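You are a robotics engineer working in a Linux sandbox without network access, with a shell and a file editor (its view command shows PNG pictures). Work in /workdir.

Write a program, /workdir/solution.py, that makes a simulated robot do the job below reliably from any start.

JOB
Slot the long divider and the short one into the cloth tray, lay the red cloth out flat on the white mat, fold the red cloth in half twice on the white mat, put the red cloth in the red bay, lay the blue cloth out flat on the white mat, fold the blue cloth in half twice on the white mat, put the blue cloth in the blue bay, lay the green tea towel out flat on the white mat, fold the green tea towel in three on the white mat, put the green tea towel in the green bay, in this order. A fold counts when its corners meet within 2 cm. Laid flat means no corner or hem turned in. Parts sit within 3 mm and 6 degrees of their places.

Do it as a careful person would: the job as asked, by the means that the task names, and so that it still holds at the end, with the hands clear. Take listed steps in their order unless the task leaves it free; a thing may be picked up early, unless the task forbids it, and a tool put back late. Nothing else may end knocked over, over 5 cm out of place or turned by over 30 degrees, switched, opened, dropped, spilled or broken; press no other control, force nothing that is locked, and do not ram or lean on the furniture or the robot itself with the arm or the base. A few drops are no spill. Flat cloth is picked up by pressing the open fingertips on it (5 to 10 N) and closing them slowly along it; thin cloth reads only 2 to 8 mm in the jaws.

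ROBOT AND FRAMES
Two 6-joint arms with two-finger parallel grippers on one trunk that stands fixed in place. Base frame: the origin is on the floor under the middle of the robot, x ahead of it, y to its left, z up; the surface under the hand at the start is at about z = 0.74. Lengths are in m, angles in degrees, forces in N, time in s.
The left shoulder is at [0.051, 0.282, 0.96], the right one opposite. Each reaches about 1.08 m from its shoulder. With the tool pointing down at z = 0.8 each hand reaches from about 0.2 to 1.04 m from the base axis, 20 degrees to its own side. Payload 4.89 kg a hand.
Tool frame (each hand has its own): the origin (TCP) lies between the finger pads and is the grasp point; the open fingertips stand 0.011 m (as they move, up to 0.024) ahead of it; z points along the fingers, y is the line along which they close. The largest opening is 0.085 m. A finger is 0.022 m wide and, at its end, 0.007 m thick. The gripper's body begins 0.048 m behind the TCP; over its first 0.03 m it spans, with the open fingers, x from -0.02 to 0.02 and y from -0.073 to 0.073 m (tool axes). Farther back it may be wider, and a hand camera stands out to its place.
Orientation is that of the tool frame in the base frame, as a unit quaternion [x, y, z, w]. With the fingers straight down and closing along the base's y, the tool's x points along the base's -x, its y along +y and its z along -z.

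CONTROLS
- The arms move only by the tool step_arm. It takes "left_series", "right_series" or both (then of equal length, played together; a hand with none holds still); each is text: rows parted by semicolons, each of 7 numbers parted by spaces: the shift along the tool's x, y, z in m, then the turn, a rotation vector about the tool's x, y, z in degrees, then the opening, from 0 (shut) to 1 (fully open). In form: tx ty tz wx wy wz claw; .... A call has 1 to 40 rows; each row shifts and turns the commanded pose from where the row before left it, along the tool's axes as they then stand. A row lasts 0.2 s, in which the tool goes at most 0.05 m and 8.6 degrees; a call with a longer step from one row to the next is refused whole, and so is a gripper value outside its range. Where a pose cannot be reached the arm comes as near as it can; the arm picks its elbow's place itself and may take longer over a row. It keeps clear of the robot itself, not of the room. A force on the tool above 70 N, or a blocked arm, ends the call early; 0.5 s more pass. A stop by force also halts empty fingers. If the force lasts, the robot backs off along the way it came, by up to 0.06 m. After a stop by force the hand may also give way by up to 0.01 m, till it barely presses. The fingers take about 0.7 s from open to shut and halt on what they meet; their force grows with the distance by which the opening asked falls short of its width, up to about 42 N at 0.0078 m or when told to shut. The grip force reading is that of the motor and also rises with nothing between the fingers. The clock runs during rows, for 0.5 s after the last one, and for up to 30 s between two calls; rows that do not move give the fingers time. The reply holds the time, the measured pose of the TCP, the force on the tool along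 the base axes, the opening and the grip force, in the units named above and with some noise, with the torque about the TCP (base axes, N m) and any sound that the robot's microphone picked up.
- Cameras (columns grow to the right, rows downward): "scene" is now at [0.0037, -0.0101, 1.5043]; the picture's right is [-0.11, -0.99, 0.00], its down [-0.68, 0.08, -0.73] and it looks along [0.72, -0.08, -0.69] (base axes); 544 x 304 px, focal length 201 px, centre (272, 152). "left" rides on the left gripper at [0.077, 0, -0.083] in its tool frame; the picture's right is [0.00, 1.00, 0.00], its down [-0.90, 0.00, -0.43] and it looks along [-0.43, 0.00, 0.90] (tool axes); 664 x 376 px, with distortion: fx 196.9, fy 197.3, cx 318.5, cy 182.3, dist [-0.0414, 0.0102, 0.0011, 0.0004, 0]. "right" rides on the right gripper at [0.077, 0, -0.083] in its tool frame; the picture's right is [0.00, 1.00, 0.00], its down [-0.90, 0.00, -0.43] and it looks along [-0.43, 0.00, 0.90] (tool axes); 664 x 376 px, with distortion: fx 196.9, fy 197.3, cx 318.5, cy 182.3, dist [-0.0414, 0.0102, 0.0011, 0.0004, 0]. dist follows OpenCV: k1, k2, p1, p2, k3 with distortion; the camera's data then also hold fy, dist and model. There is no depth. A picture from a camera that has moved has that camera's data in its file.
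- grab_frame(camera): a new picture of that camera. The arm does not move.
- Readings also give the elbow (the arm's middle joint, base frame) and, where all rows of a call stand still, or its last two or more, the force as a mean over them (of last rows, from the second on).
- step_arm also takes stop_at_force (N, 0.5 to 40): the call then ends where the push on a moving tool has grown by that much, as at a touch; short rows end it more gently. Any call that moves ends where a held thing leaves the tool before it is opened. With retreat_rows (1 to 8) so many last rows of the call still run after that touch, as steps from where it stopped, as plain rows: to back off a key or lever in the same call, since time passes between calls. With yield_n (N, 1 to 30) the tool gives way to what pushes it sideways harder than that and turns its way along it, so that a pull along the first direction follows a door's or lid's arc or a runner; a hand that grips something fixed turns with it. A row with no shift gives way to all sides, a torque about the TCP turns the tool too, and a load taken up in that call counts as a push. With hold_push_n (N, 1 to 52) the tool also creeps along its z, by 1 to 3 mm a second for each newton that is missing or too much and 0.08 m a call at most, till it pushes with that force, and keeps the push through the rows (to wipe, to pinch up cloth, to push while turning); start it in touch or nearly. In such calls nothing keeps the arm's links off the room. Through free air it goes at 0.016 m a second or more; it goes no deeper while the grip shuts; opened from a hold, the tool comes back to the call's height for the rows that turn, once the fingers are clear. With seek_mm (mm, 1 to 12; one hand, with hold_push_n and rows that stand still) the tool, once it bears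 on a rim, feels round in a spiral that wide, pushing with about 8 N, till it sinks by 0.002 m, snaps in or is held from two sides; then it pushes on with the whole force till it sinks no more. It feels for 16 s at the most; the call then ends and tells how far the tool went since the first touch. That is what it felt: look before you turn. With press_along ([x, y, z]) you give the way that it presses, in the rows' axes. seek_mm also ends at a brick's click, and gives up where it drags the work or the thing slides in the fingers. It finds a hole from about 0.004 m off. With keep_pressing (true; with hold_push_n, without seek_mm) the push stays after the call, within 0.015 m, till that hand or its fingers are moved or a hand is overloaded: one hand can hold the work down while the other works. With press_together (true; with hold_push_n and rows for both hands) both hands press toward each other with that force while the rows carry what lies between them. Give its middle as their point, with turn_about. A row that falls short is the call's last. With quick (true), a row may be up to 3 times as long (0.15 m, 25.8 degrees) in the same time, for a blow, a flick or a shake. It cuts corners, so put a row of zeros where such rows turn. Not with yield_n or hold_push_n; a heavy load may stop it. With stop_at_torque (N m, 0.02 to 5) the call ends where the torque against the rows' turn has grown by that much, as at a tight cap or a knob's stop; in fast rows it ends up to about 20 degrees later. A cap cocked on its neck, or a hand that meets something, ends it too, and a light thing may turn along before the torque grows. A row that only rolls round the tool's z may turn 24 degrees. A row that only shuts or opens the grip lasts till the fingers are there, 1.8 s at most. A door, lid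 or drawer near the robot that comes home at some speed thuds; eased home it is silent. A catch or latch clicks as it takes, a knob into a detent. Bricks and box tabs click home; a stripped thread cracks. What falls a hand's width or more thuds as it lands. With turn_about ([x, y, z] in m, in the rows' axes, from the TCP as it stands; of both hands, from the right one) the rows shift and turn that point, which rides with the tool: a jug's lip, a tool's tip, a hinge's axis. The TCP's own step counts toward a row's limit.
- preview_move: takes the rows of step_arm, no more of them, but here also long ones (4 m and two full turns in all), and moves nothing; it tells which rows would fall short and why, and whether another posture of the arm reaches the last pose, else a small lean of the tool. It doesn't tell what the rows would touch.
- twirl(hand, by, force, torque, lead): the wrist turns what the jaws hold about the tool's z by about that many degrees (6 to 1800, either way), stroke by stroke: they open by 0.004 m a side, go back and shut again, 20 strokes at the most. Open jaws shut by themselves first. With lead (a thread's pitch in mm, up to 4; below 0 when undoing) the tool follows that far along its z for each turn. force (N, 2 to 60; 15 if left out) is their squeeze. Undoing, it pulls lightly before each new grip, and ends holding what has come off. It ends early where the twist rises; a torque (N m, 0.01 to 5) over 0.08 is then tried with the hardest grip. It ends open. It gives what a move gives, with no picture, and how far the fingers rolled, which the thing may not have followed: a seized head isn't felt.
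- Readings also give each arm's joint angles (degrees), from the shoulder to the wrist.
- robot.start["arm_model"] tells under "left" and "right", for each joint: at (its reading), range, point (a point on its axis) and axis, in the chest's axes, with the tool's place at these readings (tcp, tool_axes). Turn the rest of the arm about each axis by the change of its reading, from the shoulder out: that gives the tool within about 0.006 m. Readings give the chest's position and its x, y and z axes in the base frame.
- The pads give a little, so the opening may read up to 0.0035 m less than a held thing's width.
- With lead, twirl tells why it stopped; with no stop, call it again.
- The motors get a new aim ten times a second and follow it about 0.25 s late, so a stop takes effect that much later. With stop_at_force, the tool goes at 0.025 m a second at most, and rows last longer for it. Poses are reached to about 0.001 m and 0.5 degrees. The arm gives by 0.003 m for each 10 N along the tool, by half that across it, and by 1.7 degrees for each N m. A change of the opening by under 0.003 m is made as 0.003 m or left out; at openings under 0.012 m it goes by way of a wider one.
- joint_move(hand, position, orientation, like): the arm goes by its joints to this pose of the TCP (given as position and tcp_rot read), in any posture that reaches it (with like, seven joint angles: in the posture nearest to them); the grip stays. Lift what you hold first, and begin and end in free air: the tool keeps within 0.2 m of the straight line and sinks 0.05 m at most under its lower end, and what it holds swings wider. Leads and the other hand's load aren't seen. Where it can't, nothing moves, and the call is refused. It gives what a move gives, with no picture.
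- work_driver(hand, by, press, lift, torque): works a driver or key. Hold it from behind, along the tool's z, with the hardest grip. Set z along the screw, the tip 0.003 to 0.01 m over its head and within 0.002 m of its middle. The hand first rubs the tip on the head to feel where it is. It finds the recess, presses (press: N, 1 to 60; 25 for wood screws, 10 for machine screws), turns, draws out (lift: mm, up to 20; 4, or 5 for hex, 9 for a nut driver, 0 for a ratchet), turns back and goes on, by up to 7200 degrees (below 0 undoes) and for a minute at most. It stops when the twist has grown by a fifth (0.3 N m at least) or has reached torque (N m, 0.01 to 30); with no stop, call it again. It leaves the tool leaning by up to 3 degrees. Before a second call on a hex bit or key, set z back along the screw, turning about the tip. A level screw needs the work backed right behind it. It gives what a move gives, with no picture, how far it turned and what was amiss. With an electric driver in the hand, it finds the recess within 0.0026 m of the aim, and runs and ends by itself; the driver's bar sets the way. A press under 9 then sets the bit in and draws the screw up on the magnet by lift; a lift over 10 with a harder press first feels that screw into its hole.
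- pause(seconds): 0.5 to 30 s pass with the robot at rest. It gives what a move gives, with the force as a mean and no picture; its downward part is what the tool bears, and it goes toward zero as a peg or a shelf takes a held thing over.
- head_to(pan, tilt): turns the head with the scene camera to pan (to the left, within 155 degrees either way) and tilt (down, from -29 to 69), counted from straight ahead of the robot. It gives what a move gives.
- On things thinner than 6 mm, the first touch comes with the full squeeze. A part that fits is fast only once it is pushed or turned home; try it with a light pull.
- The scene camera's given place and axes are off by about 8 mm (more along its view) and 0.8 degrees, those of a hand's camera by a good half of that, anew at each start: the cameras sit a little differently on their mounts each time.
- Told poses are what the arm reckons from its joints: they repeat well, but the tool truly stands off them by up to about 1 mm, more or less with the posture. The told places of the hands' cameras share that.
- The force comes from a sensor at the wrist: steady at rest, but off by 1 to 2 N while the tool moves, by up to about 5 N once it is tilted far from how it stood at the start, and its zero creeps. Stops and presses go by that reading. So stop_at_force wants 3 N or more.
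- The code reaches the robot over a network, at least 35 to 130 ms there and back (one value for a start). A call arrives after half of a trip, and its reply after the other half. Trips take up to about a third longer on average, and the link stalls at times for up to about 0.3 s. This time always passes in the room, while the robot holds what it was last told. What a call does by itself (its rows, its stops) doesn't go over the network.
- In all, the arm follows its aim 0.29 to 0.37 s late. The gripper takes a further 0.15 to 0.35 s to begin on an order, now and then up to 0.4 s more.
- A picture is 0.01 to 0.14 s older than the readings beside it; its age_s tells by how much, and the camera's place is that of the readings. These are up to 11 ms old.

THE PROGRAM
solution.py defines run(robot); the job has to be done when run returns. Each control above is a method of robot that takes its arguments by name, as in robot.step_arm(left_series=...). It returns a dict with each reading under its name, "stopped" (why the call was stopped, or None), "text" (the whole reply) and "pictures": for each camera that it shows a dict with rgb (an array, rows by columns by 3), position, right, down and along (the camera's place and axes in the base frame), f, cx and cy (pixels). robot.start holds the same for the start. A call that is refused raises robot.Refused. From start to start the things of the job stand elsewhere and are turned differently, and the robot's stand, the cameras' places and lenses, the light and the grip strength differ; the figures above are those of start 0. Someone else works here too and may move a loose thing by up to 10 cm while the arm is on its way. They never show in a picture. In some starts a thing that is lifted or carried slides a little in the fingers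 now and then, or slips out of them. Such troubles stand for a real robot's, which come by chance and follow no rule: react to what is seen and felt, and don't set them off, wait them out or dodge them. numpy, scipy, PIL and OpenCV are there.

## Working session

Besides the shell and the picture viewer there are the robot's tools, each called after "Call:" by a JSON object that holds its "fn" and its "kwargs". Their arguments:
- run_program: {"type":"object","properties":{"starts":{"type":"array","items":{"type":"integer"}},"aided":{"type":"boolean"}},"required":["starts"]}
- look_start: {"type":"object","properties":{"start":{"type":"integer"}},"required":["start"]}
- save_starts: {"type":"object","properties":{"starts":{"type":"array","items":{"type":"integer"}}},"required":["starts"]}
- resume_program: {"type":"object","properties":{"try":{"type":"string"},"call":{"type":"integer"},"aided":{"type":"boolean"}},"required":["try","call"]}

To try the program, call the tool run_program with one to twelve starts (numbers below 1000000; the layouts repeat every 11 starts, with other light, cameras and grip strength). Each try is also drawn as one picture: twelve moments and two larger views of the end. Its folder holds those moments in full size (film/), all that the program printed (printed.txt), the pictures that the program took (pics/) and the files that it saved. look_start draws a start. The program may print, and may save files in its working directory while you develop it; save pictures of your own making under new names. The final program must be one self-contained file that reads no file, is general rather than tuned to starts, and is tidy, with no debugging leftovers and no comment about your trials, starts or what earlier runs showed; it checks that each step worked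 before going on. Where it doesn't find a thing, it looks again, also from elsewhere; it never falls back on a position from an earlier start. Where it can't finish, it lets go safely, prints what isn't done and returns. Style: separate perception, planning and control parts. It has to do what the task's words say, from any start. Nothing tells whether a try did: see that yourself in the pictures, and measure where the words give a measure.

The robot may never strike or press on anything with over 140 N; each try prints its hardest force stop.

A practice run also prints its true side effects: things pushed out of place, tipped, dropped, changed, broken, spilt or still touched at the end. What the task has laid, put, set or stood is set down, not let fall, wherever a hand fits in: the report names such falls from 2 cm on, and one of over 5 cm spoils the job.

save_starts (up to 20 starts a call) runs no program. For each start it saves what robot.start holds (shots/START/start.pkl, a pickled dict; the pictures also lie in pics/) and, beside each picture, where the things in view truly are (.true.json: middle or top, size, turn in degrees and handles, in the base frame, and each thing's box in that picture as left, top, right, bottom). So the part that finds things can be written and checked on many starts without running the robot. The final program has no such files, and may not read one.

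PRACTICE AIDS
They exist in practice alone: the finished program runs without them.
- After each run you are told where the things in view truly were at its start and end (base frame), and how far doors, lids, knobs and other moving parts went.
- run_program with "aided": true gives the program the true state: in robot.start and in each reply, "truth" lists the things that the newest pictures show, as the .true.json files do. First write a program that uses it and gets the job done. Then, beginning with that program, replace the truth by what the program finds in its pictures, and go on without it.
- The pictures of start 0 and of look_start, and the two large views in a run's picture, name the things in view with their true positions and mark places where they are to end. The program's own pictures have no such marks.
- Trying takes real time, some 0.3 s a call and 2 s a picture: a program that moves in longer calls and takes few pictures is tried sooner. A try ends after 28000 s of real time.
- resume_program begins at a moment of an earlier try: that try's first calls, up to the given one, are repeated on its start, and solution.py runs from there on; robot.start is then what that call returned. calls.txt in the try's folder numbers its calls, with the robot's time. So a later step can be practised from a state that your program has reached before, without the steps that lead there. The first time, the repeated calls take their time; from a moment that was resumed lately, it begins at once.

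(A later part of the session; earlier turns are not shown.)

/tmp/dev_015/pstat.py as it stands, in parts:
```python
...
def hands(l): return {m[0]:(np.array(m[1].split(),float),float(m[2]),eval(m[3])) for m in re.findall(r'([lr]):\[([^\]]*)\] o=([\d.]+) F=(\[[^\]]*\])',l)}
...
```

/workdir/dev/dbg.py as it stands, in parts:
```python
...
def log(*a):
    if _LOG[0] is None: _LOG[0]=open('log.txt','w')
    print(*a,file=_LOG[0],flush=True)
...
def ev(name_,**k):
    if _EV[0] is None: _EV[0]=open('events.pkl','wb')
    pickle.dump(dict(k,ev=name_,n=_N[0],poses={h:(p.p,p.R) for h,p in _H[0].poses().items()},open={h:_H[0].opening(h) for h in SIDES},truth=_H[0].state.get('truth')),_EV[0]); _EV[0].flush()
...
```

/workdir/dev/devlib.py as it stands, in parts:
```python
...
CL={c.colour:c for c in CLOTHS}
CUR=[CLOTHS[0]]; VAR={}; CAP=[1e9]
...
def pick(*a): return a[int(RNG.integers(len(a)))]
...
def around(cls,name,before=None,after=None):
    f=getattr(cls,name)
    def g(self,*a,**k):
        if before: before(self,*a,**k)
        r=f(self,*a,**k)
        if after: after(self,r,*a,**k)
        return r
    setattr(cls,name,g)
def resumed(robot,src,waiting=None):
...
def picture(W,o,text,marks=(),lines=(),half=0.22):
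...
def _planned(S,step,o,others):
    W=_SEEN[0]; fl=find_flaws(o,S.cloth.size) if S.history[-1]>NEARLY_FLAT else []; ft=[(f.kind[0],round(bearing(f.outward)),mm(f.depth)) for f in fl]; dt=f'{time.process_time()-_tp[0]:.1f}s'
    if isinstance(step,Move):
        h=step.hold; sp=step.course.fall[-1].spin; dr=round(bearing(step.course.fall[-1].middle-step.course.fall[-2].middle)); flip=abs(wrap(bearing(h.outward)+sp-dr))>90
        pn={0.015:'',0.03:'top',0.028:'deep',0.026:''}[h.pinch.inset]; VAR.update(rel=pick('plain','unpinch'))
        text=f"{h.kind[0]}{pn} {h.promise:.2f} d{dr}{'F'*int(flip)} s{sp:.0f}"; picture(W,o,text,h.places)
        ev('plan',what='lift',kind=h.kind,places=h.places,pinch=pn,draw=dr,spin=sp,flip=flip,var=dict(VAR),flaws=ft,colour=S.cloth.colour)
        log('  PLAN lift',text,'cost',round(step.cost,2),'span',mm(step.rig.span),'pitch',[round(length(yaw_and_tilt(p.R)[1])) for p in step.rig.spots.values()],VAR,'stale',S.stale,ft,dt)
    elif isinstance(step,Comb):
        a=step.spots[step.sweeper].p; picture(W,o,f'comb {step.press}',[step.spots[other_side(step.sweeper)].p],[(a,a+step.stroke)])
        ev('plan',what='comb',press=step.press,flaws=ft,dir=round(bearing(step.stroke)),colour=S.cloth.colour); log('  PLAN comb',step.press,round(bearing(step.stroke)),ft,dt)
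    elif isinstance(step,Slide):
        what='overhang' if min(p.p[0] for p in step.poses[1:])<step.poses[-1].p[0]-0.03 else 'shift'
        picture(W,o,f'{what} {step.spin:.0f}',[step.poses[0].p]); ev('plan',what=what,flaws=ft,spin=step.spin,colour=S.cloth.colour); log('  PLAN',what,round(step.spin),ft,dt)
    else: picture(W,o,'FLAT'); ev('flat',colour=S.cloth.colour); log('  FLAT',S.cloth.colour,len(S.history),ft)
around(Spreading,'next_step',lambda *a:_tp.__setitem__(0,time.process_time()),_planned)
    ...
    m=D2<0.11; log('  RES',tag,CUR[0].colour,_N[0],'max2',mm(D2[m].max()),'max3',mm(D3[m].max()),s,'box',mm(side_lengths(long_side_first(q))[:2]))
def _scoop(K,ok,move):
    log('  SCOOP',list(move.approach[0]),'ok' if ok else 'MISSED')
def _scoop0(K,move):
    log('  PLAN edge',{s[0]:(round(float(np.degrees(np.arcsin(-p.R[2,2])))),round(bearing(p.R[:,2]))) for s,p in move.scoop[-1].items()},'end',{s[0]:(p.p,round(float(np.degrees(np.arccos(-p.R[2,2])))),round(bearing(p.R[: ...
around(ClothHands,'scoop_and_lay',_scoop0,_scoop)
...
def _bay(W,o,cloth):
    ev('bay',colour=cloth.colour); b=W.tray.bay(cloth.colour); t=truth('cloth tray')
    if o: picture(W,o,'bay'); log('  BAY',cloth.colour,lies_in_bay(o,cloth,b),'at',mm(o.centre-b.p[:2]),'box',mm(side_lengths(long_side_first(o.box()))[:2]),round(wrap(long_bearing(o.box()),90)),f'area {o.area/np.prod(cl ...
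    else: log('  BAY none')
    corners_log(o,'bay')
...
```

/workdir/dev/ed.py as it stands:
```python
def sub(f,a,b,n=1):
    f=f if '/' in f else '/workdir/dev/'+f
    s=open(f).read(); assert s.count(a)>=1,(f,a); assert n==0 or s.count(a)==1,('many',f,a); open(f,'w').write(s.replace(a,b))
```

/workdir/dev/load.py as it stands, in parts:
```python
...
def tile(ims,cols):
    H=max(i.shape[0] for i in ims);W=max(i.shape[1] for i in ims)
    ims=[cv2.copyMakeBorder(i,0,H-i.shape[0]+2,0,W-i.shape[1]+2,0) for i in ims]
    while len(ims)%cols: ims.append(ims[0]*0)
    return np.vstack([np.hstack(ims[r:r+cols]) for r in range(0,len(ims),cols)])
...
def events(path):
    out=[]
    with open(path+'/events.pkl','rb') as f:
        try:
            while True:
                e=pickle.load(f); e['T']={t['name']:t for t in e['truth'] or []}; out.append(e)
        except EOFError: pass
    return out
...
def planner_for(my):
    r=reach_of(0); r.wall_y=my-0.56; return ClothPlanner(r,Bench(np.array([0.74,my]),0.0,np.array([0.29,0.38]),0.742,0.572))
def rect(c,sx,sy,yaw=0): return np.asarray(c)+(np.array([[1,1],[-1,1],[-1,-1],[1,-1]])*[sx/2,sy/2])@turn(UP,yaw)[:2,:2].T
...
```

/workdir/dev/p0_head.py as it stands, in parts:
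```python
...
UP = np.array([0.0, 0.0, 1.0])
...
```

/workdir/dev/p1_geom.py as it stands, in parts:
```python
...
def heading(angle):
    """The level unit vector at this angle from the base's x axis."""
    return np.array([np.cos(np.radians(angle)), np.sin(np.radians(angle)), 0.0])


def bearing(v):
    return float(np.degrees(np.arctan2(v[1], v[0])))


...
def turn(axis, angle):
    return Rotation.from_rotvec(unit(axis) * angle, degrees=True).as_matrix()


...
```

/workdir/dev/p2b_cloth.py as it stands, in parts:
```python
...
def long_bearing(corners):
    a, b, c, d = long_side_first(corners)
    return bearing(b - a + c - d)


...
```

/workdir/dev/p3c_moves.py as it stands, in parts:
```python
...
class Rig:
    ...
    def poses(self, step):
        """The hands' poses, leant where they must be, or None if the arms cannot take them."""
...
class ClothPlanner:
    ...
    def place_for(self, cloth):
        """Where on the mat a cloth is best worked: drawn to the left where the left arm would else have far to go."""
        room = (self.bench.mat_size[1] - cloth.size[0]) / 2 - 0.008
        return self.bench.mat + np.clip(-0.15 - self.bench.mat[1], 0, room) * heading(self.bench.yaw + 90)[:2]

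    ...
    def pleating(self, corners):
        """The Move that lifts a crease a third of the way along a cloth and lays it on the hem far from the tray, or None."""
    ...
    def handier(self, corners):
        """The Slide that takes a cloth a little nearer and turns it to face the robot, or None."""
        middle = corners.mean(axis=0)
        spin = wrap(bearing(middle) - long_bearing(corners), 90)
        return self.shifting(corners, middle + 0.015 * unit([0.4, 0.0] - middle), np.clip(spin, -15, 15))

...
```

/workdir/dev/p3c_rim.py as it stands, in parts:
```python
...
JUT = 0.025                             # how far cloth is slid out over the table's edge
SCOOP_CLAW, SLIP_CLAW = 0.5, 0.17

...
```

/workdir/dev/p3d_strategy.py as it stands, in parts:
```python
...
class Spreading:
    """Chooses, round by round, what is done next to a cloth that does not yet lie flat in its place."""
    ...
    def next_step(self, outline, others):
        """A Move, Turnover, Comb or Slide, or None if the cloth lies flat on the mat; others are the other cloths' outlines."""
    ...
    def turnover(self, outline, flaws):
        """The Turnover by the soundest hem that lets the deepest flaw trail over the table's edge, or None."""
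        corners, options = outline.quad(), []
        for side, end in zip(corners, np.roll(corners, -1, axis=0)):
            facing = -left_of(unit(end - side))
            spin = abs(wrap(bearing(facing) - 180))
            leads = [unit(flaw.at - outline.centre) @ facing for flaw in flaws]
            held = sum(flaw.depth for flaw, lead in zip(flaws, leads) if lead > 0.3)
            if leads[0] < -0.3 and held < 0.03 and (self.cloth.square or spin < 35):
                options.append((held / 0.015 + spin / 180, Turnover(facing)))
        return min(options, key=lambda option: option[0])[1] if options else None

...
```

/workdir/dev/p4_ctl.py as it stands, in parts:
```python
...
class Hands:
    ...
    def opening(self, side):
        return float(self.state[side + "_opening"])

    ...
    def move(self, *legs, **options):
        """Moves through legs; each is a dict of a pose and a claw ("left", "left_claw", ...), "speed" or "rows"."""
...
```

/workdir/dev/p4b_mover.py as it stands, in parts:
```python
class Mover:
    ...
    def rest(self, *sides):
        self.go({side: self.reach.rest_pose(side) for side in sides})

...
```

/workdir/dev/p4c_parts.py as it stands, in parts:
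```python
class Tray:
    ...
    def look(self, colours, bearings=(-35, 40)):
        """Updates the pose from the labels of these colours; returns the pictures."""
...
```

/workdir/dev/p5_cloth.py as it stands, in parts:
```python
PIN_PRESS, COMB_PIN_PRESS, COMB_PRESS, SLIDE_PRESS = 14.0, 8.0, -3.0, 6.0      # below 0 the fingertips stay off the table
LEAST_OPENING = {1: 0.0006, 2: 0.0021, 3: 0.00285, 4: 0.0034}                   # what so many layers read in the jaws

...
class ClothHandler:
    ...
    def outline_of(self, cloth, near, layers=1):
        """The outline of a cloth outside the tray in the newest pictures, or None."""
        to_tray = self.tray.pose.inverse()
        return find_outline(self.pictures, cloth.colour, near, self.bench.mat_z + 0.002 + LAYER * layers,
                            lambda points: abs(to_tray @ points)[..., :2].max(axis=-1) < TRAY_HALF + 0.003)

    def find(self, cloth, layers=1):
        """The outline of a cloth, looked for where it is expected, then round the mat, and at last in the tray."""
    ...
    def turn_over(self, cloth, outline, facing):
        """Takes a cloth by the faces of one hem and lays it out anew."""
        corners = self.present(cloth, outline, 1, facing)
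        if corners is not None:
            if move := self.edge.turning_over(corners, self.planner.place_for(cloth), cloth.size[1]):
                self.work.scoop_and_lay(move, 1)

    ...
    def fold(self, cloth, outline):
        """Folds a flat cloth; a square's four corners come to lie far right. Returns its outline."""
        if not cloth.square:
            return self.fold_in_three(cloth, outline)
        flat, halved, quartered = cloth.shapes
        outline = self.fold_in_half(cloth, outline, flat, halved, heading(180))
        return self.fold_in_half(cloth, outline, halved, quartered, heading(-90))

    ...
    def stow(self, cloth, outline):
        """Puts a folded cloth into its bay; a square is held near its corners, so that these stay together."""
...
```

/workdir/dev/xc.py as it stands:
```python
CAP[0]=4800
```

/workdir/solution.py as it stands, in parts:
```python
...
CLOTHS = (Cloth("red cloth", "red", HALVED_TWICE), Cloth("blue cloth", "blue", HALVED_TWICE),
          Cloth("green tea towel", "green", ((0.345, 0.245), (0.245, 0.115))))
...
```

```bash
cd /workdir; cat > /tmp/e3.py <<'E'
exec(open('/workdir/dev/ed.py').read())
sub('devlib.py',"; VAR.update(rel=pick('plain','unpinch'))","")
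sub('devlib.py',"f'comb {step.press}'","'comb'")
sub('devlib.py',"what='comb',press=step.press,","what='comb',"); sub('devlib.py',"log('  PLAN comb',step.press,","log('  PLAN comb',")
sub('devlib.py',"    else: picture(W,o,'FLAT')","""    elif isinstance(step,Turnover):
        picture(W,o,'over',[o.centre+0.1*step.facing]); ev('plan',what='over',flaws=ft,facing=step.facing,colour=S.cloth.colour); log('  PLAN over',round(bearing(step.facing)),ft,dt)
    else: picture(W,o,'FLAT')""")
sub('devlib.py',"cloth.sizes[-1]","cloth.shapes[-1].size")
sub('devlib.py',"def _scoop(K,ok,move):\n    log('  SCOOP',list(move.approach[0]),'ok' if ok else 'MISSED')","""_HELD=[None]
def _holding(K,r,sides,layers=1):
    if _HELD[0]=='armed': _HELD[0]=[round(K.hands.opening(s)*1000,1) for s in sides]
around(ClothHands,'holding',after=_holding)
def _scoop(K,ok,move,layers):
    log('  SCOOP',layers,_HELD[0],'ok' if ok else 'MISSED'); ev('scoop',ok=ok,layers=layers,held=_HELD[0],colour=CUR[0].colour,rows=len(move.course))""")
sub('devlib.py',"def _scoop0(K,move):\n","def _scoop0(K,move,layers):\n    _HELD[0]='armed'\n")
E
python3 /tmp/e3.py
cat > dev/x21.py <<'E'
SRC='031_start7'
def run(robot):
    W=resumed(robot,SRC); C=CL['red']; W.expected=W.bench.mat
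    try:
        W.mover.rest('left'); W.tray.look(['red','blue','green'])
        W.turn_over(C,W.find(C),heading(180)); W.expected=W.bench.mat
        W.stow(C,W.fold(C,W.find(C)))
    except Exception: log(traceback.format_exc())
    log('real',time.time()-_T0)
E
dev/build.sh dev/dbg.py dev/devlib.py dev/x21.py
cat > /tmp/t27.py <<'E'
exec(open('/workdir/dev/load.py').read())
for my in(-0.38,):
  P=planner_for(my)
  for d,a in (([0,0],0),([.01,-.01],4),([.01,-.01],-4)):
    q=rect(P.place_for(CLOTHS[2])+d,.245,.345,a)
    for k in range(4):
        m=P.pleating(q); print(k,m and round(m.cost,1),q.mean(0),round(long_bearing(q)),end=' | ')
        if m: break
        s=P.handier(q); q=(q-q.mean(0))@turn(UP,s.spin)[:2,:2].T+s.poses[-1].p[:2]
    print()
E
python3 /tmp/t27.py
```

```text
2922 solution.py
0 None [ 0.74 -0.37] -90 | 1 0.8 [ 0.73  -0.359] -105 | 
0 None [ 0.75  -0.381] -86 | 1 1.3 [ 0.74  -0.369] -101 | 
0 None [ 0.75  -0.381] -94 | 1 0.8 [ 0.74  -0.369] -109 | 
```

Call:
{"fn": "resume_program", "kwargs": {"try": "031_start7", "call": 179, "aided": true}}

```text
start 7: the program ran to its end; ended at 575 s after 86 calls; force stops 0; side effects: none; picture: runs/039_start7/film.png
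truly, at the start (base frame, m): long divider middle [1.073, 0.195, 0.765], turned 78.0 degrees; short divider middle [0.93, 0.202, 0.771], turned -92.0 degrees; red cloth middle [0.732, 0.199, 0.759], its own corners [[0.698, 0.301, 0.741], [0.682, 0.187, 0.745], [0.708, 0.09, 0.743], [0.753, 0.208, 0.795]], 26% lying open; white mat top [0.74, -0.08, 0.742], turned -90.0 degrees; red bay top [0.692, -0.37, 0.744], turned -90.0 degrees; blue cloth middle [0.834, 0.211, 0.757], its own corners [[0.847, 0.188, 0.741], [0.799, 0.135, 0.75], [0.885, 0.243, 0.766], [0.883, 0.247, 0.741]], 18% lying open; blue bay top [0.692, -0.53, 0.744], turned -90.0 degrees; green tea towel middle [0.708, 0.374, 0.757], its own corners [[0.766, 0.448, 0.751], [0.744, 0.371, 0.741], [0.686, 0.29, 0.748], [0.659, 0.414, 0.741]], 21% lying open; green bay top [0.851, -0.45, 0.744], turned -90.0 degrees
truly, at the end (base frame, m): long divider middle [0.774, -0.448, 0.769], turned -90.0 degrees; short divider middle [0.692, -0.448, 0.769], turned 0.0 degrees; red cloth middle [0.695, -0.365, 0.749], its own corners [[0.637, -0.305, 0.749], [0.651, -0.312, 0.745], [0.641, -0.306, 0.753], [0.638, -0.314, 0.757]], 27% lying open; white mat top [0.74, -0.08, 0.742], turned -90.0 degrees; red bay top [0.692, -0.368, 0.744], turned -90.0 degrees; blue cloth middle [0.834, 0.211, 0.757], its own corners [[0.847, 0.188, 0.741], [0.799, 0.135, 0.75], [0.886, 0.243, 0.765], [0.883, 0.248, 0.741]], 18% lying open; blue bay top [0.693, -0.528, 0.744], turned -90.0 degrees; green tea towel middle [0.708, 0.374, 0.757], its own corners [[0.766, 0.448, 0.751], [0.744, 0.371, 0.741], [0.687, 0.29, 0.745], [0.659, 0.414, 0.741]], 21% lying open; green bay top [0.852, -0.448, 0.744], turned -90.0 degrees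; cloth tray middle [0.77, -0.448, 0.757], turned -90.0 degrees; red tape gun middle [0.764, 0.554, 0.769], turned 10.0 degrees
```

```bash
cd /workdir; grep -v '^\[' runs/039_start7/log.txt | cut -c1-220; python3 - <<'E'
exec(open('/workdir/dev/load.py').read())
ims=[cv2.imread(f) for f in sorted(glob.glob('/workdir/runs/039_start7/d*.png'))]
cv2.imwrite('/workdir/v/a.png',tile([cv2.resize(i,(360,360)) for i in ims],5))
E
```

```text
  VIEW red 0.96 0.95 at [6, -11] box [246, 245] -87 true [224, 238, 224, 242] z [13, 16, 1, 6] top 16 T18
  PLAN slide right -3 [-81, 0, 0]
  VIEW red 0.92 0.91 at [-68, -10] box [245, 236] -88 true [225, 241, 216, 240] z [13, 3, -18, 7] top 15 T42
  PLAN edge {'l': (17, -29), 'r': (14, -13)} end {'l': (array([0.85 , 0.035, 0.779]), 38, -124), 'r': (array([ 0.843, -0.176,  0.778]), 21, -131)}
  SCOOP 1 [2.1, 2.5] ok
  VIEW red 0.98 0.97 at [-2, 3] box [248, 244] 88 true [233, 231, 220, 245] z [1, 1, 15, 13] top 15 T101
  PLAN slide right 1 [-71, 0, 0]
  VIEW red 0.94 0.92 at [-66, 3] box [244, 234] 89 true [221, 231, 224, 245] z [-16, 1, 15, -9] top 15 T124
  PLAN edge {'l': (14, -17), 'r': (20, -1)} end {'l': (array([0.78 , 0.03 , 0.779]), 33, -153), 'r': (array([ 0.781, -0.182,  0.777]), 35, 179)}
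  SCOOP 1 [2.1, 2.1] ok
  VIEW red 0.51 0.49 at [-9, 1] box [248, 122] 90 true [17, 233, 9, 240] z [13, 1, 11, 5] top 17 T167
  RES L2 red 41 max2 11 max3 17  [7 4 z13] [10 15 z1] [3 0 z11] [10 4 z5] box [248, 122]
  PLAN slide right -90 [-61, 29, 0]
  VIEW red 0.51 0.49 at [-68, 32] box [251, 122] 0 true [16, 234, 9, 242] z [12, 1, 7, 0] top 18 T195
  RES L2 red 49 max2 11 max3 16  [6 5 z12] [17 8 z1] [0 5 z7] [3 10 z0] box [251, 122]
  PLAN edge {'l': (10, -15), 'r': (19, 16)} end {'l': (array([ 0.784, -0.   ,  0.779]), 29, -147), 'r': (array([ 0.787, -0.096,  0.778]), 38, 155)}
  SCOOP 2 [2.9, 2.9] ok
  VIEW red 0.26 0.25 at [9, 40] box [126, 126] -14 true [14, 17, 9, 12] z [6, 1, 9, 13] top 26 T247
  RES L4 red 57 max2 15 max3 18  [4 3 z6] [16 9 z1] [2 5 z9] [4 13 z13] box [126, 126]
  PLAN slide right -168 [-146, 0, 0]
  VIEW red 0.25 0.25 at [-132, 41] box [126, 124] -89 true [16, 19, 8, 12] z [-11, -12, -6, -2] top 22 T289
  RES L4 red 65 max2 18 max3 21  [6 6 z-11] [21 11 z-12] [3 7 z-6] [3 14 z-2] box [126, 124]
  PLAN slide right -4 [-4, 0, 0]
  VIEW red 0.26 0.25 at [-135, 40] box [127, 124] 88 true [15, 19, 7, 12] z [-15, -13, -9, -7] top 18 T313
  RES L4 red 73 max2 19 max3 20  [9 4 z-15] [23 10 z-13] [5 5 z-9] [4 12 z-7] box [127, 124]
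  PLAN edge {'r': (10, -1)} end {'r': (array([ 0.652, -0.343,  0.783]), 30, 0)}
  SCOOP 4 [4.0] ok
  BAY red True at [2, 1] box [131, 125] -2 area 1.06 true [16, 14, 9, 12] z [7, 3, 11, 15] top 28 tray err [0, 0]
  RES bay red 86 max2 16 max3 18  [3 6 z7] [17 13 z3] [7 7 z11] [4 15 z15] box [131, 125]
real 378.81824946403503
```

View /workdir/v/a.png

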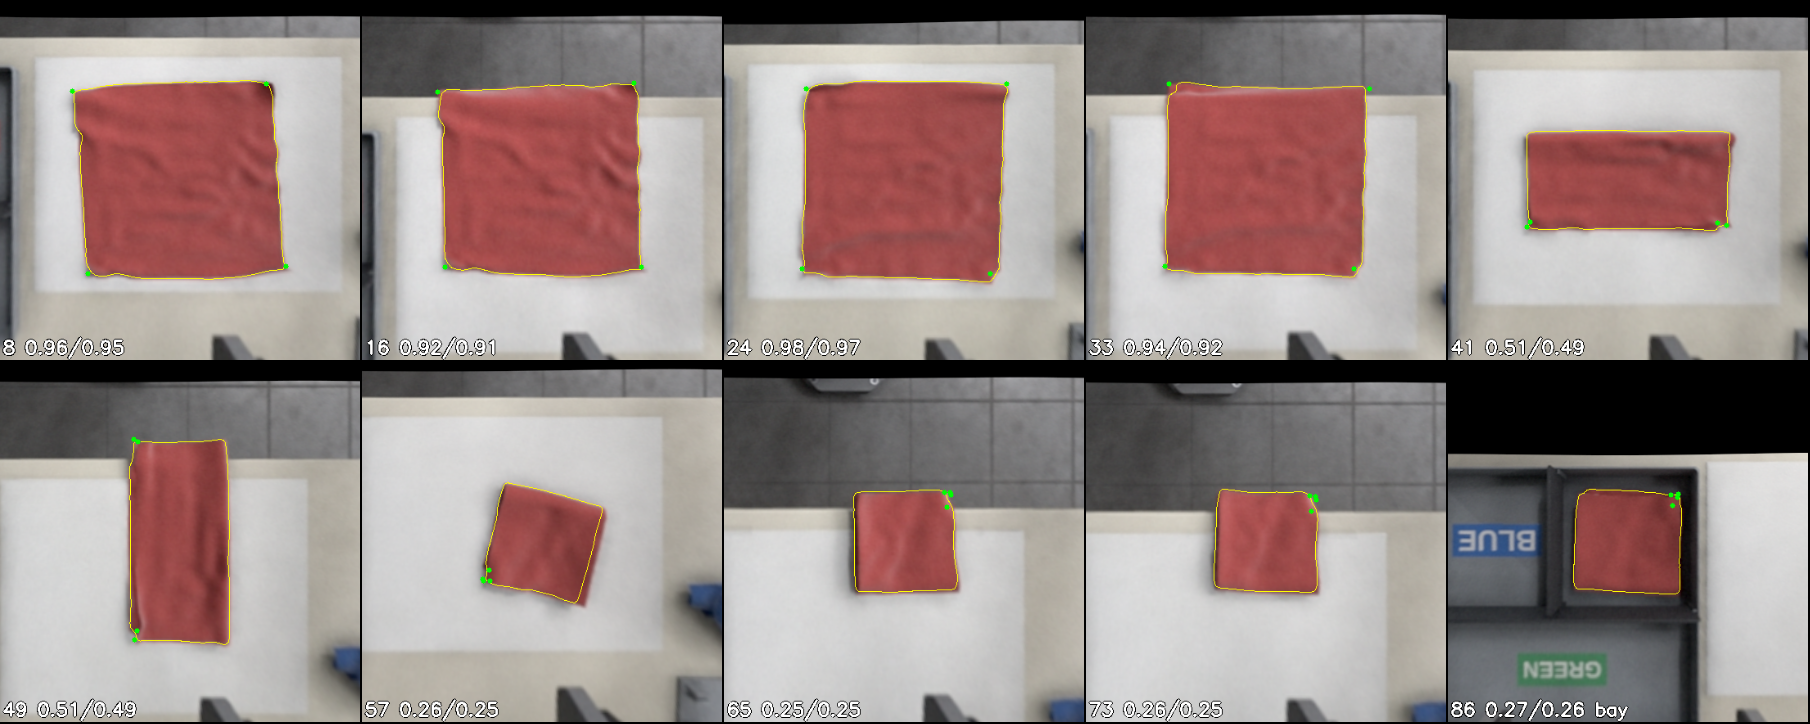

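```bash
cd /workdir; sed -i 's/^SCOOP_CLAW, SLIP_CLAW = 0.5, 0.17/SCOOP_CLAW, SLIP_CLAW = 0.5, 0.23/' dev/p3c_rim.py
sed -i 's/{1: 0.0006, 2: 0.0021,/{1: 0.0006, 2: 0.0022,/' dev/p5_cloth.py
cat > dev/xv.py <<'E'

# variants under test
def _order(S):
    if S.remedies==0 or not hasattr(S,'_o'): S._o=pick(0,0,1) if S.cloth.square else 0
    return [(S.turnover,S.overhang,S.turnover,S.comb),(S.overhang,S.turnover,S.turnover,S.comb)][S._o] if S.cloth.square else (S.turnover,S.overhang,S.comb,S.turnover)
Spreading.order=_order
E
echo 'CAP[0]=4300' > dev/xc.py
dev/build.sh dev/dbg.py dev/devlib.py dev/xv.py dev/xc.py; tar czf bak/dev_040.tgz dev
python3 - <<'E'
exec(open('/workdir/dev/load.py').read())
import collections
# offline: the strategy on recorded outlines
P=planner_for(-0.08); cnt=collections.Counter()
for r in ('runs/038_start110','runs/038_start113','runs/038_start115'):
    for e in events(r):
        if e['ev']=='view' and e['area']>0.78:
            C=next(c for c in CLOTHS if c.colour==e['colour']); S=Spreading(P,C,np.random.default_rng(0)); o=outline_of(e['points']); s=[]
            for k in range(3):
                st=S.next_step(o,[]); s.append(type(st).__name__[:4])
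                if st is None or isinstance(st,Move): break
            cnt[C.square,' '.join(s)]+=1
for k,v in sorted(cnt.items()): print(k,v)
E
```

```text
2920 solution.py
(False, 'Comb Move') 15
(False, 'Move') 7
(False, 'None') 2
(False, 'Slid Comb Move') 18
(False, 'Slid Slid None') 1
(False, 'Slid Slid Slid') 1
(False, 'Turn Comb Turn') 12
(True, 'None') 6
(True, 'Slid Comb Move') 3
(True, 'Slid None') 1
(True, 'Turn Slid Comb') 16
(True, 'Turn Slid Turn') 1
```

```bash
cd /workdir; python3 - <<'E'
exec(open('/workdir/dev/ed.py').read())
sub('p3d_strategy.py','held = sum(flaw.depth for flaw, lead in zip(flaws, leads) if lead > 0.3)','held = max(flaw.depth * (lead > 0.3) for flaw, lead in zip(flaws, leads))')
sub('p3d_strategy.py','held < 0.03 and','held < 0.026 and')
E
dev/build.sh dev/dbg.py dev/devlib.py dev/xv.py dev/xc.py
```

```text
2920 solution.py
```

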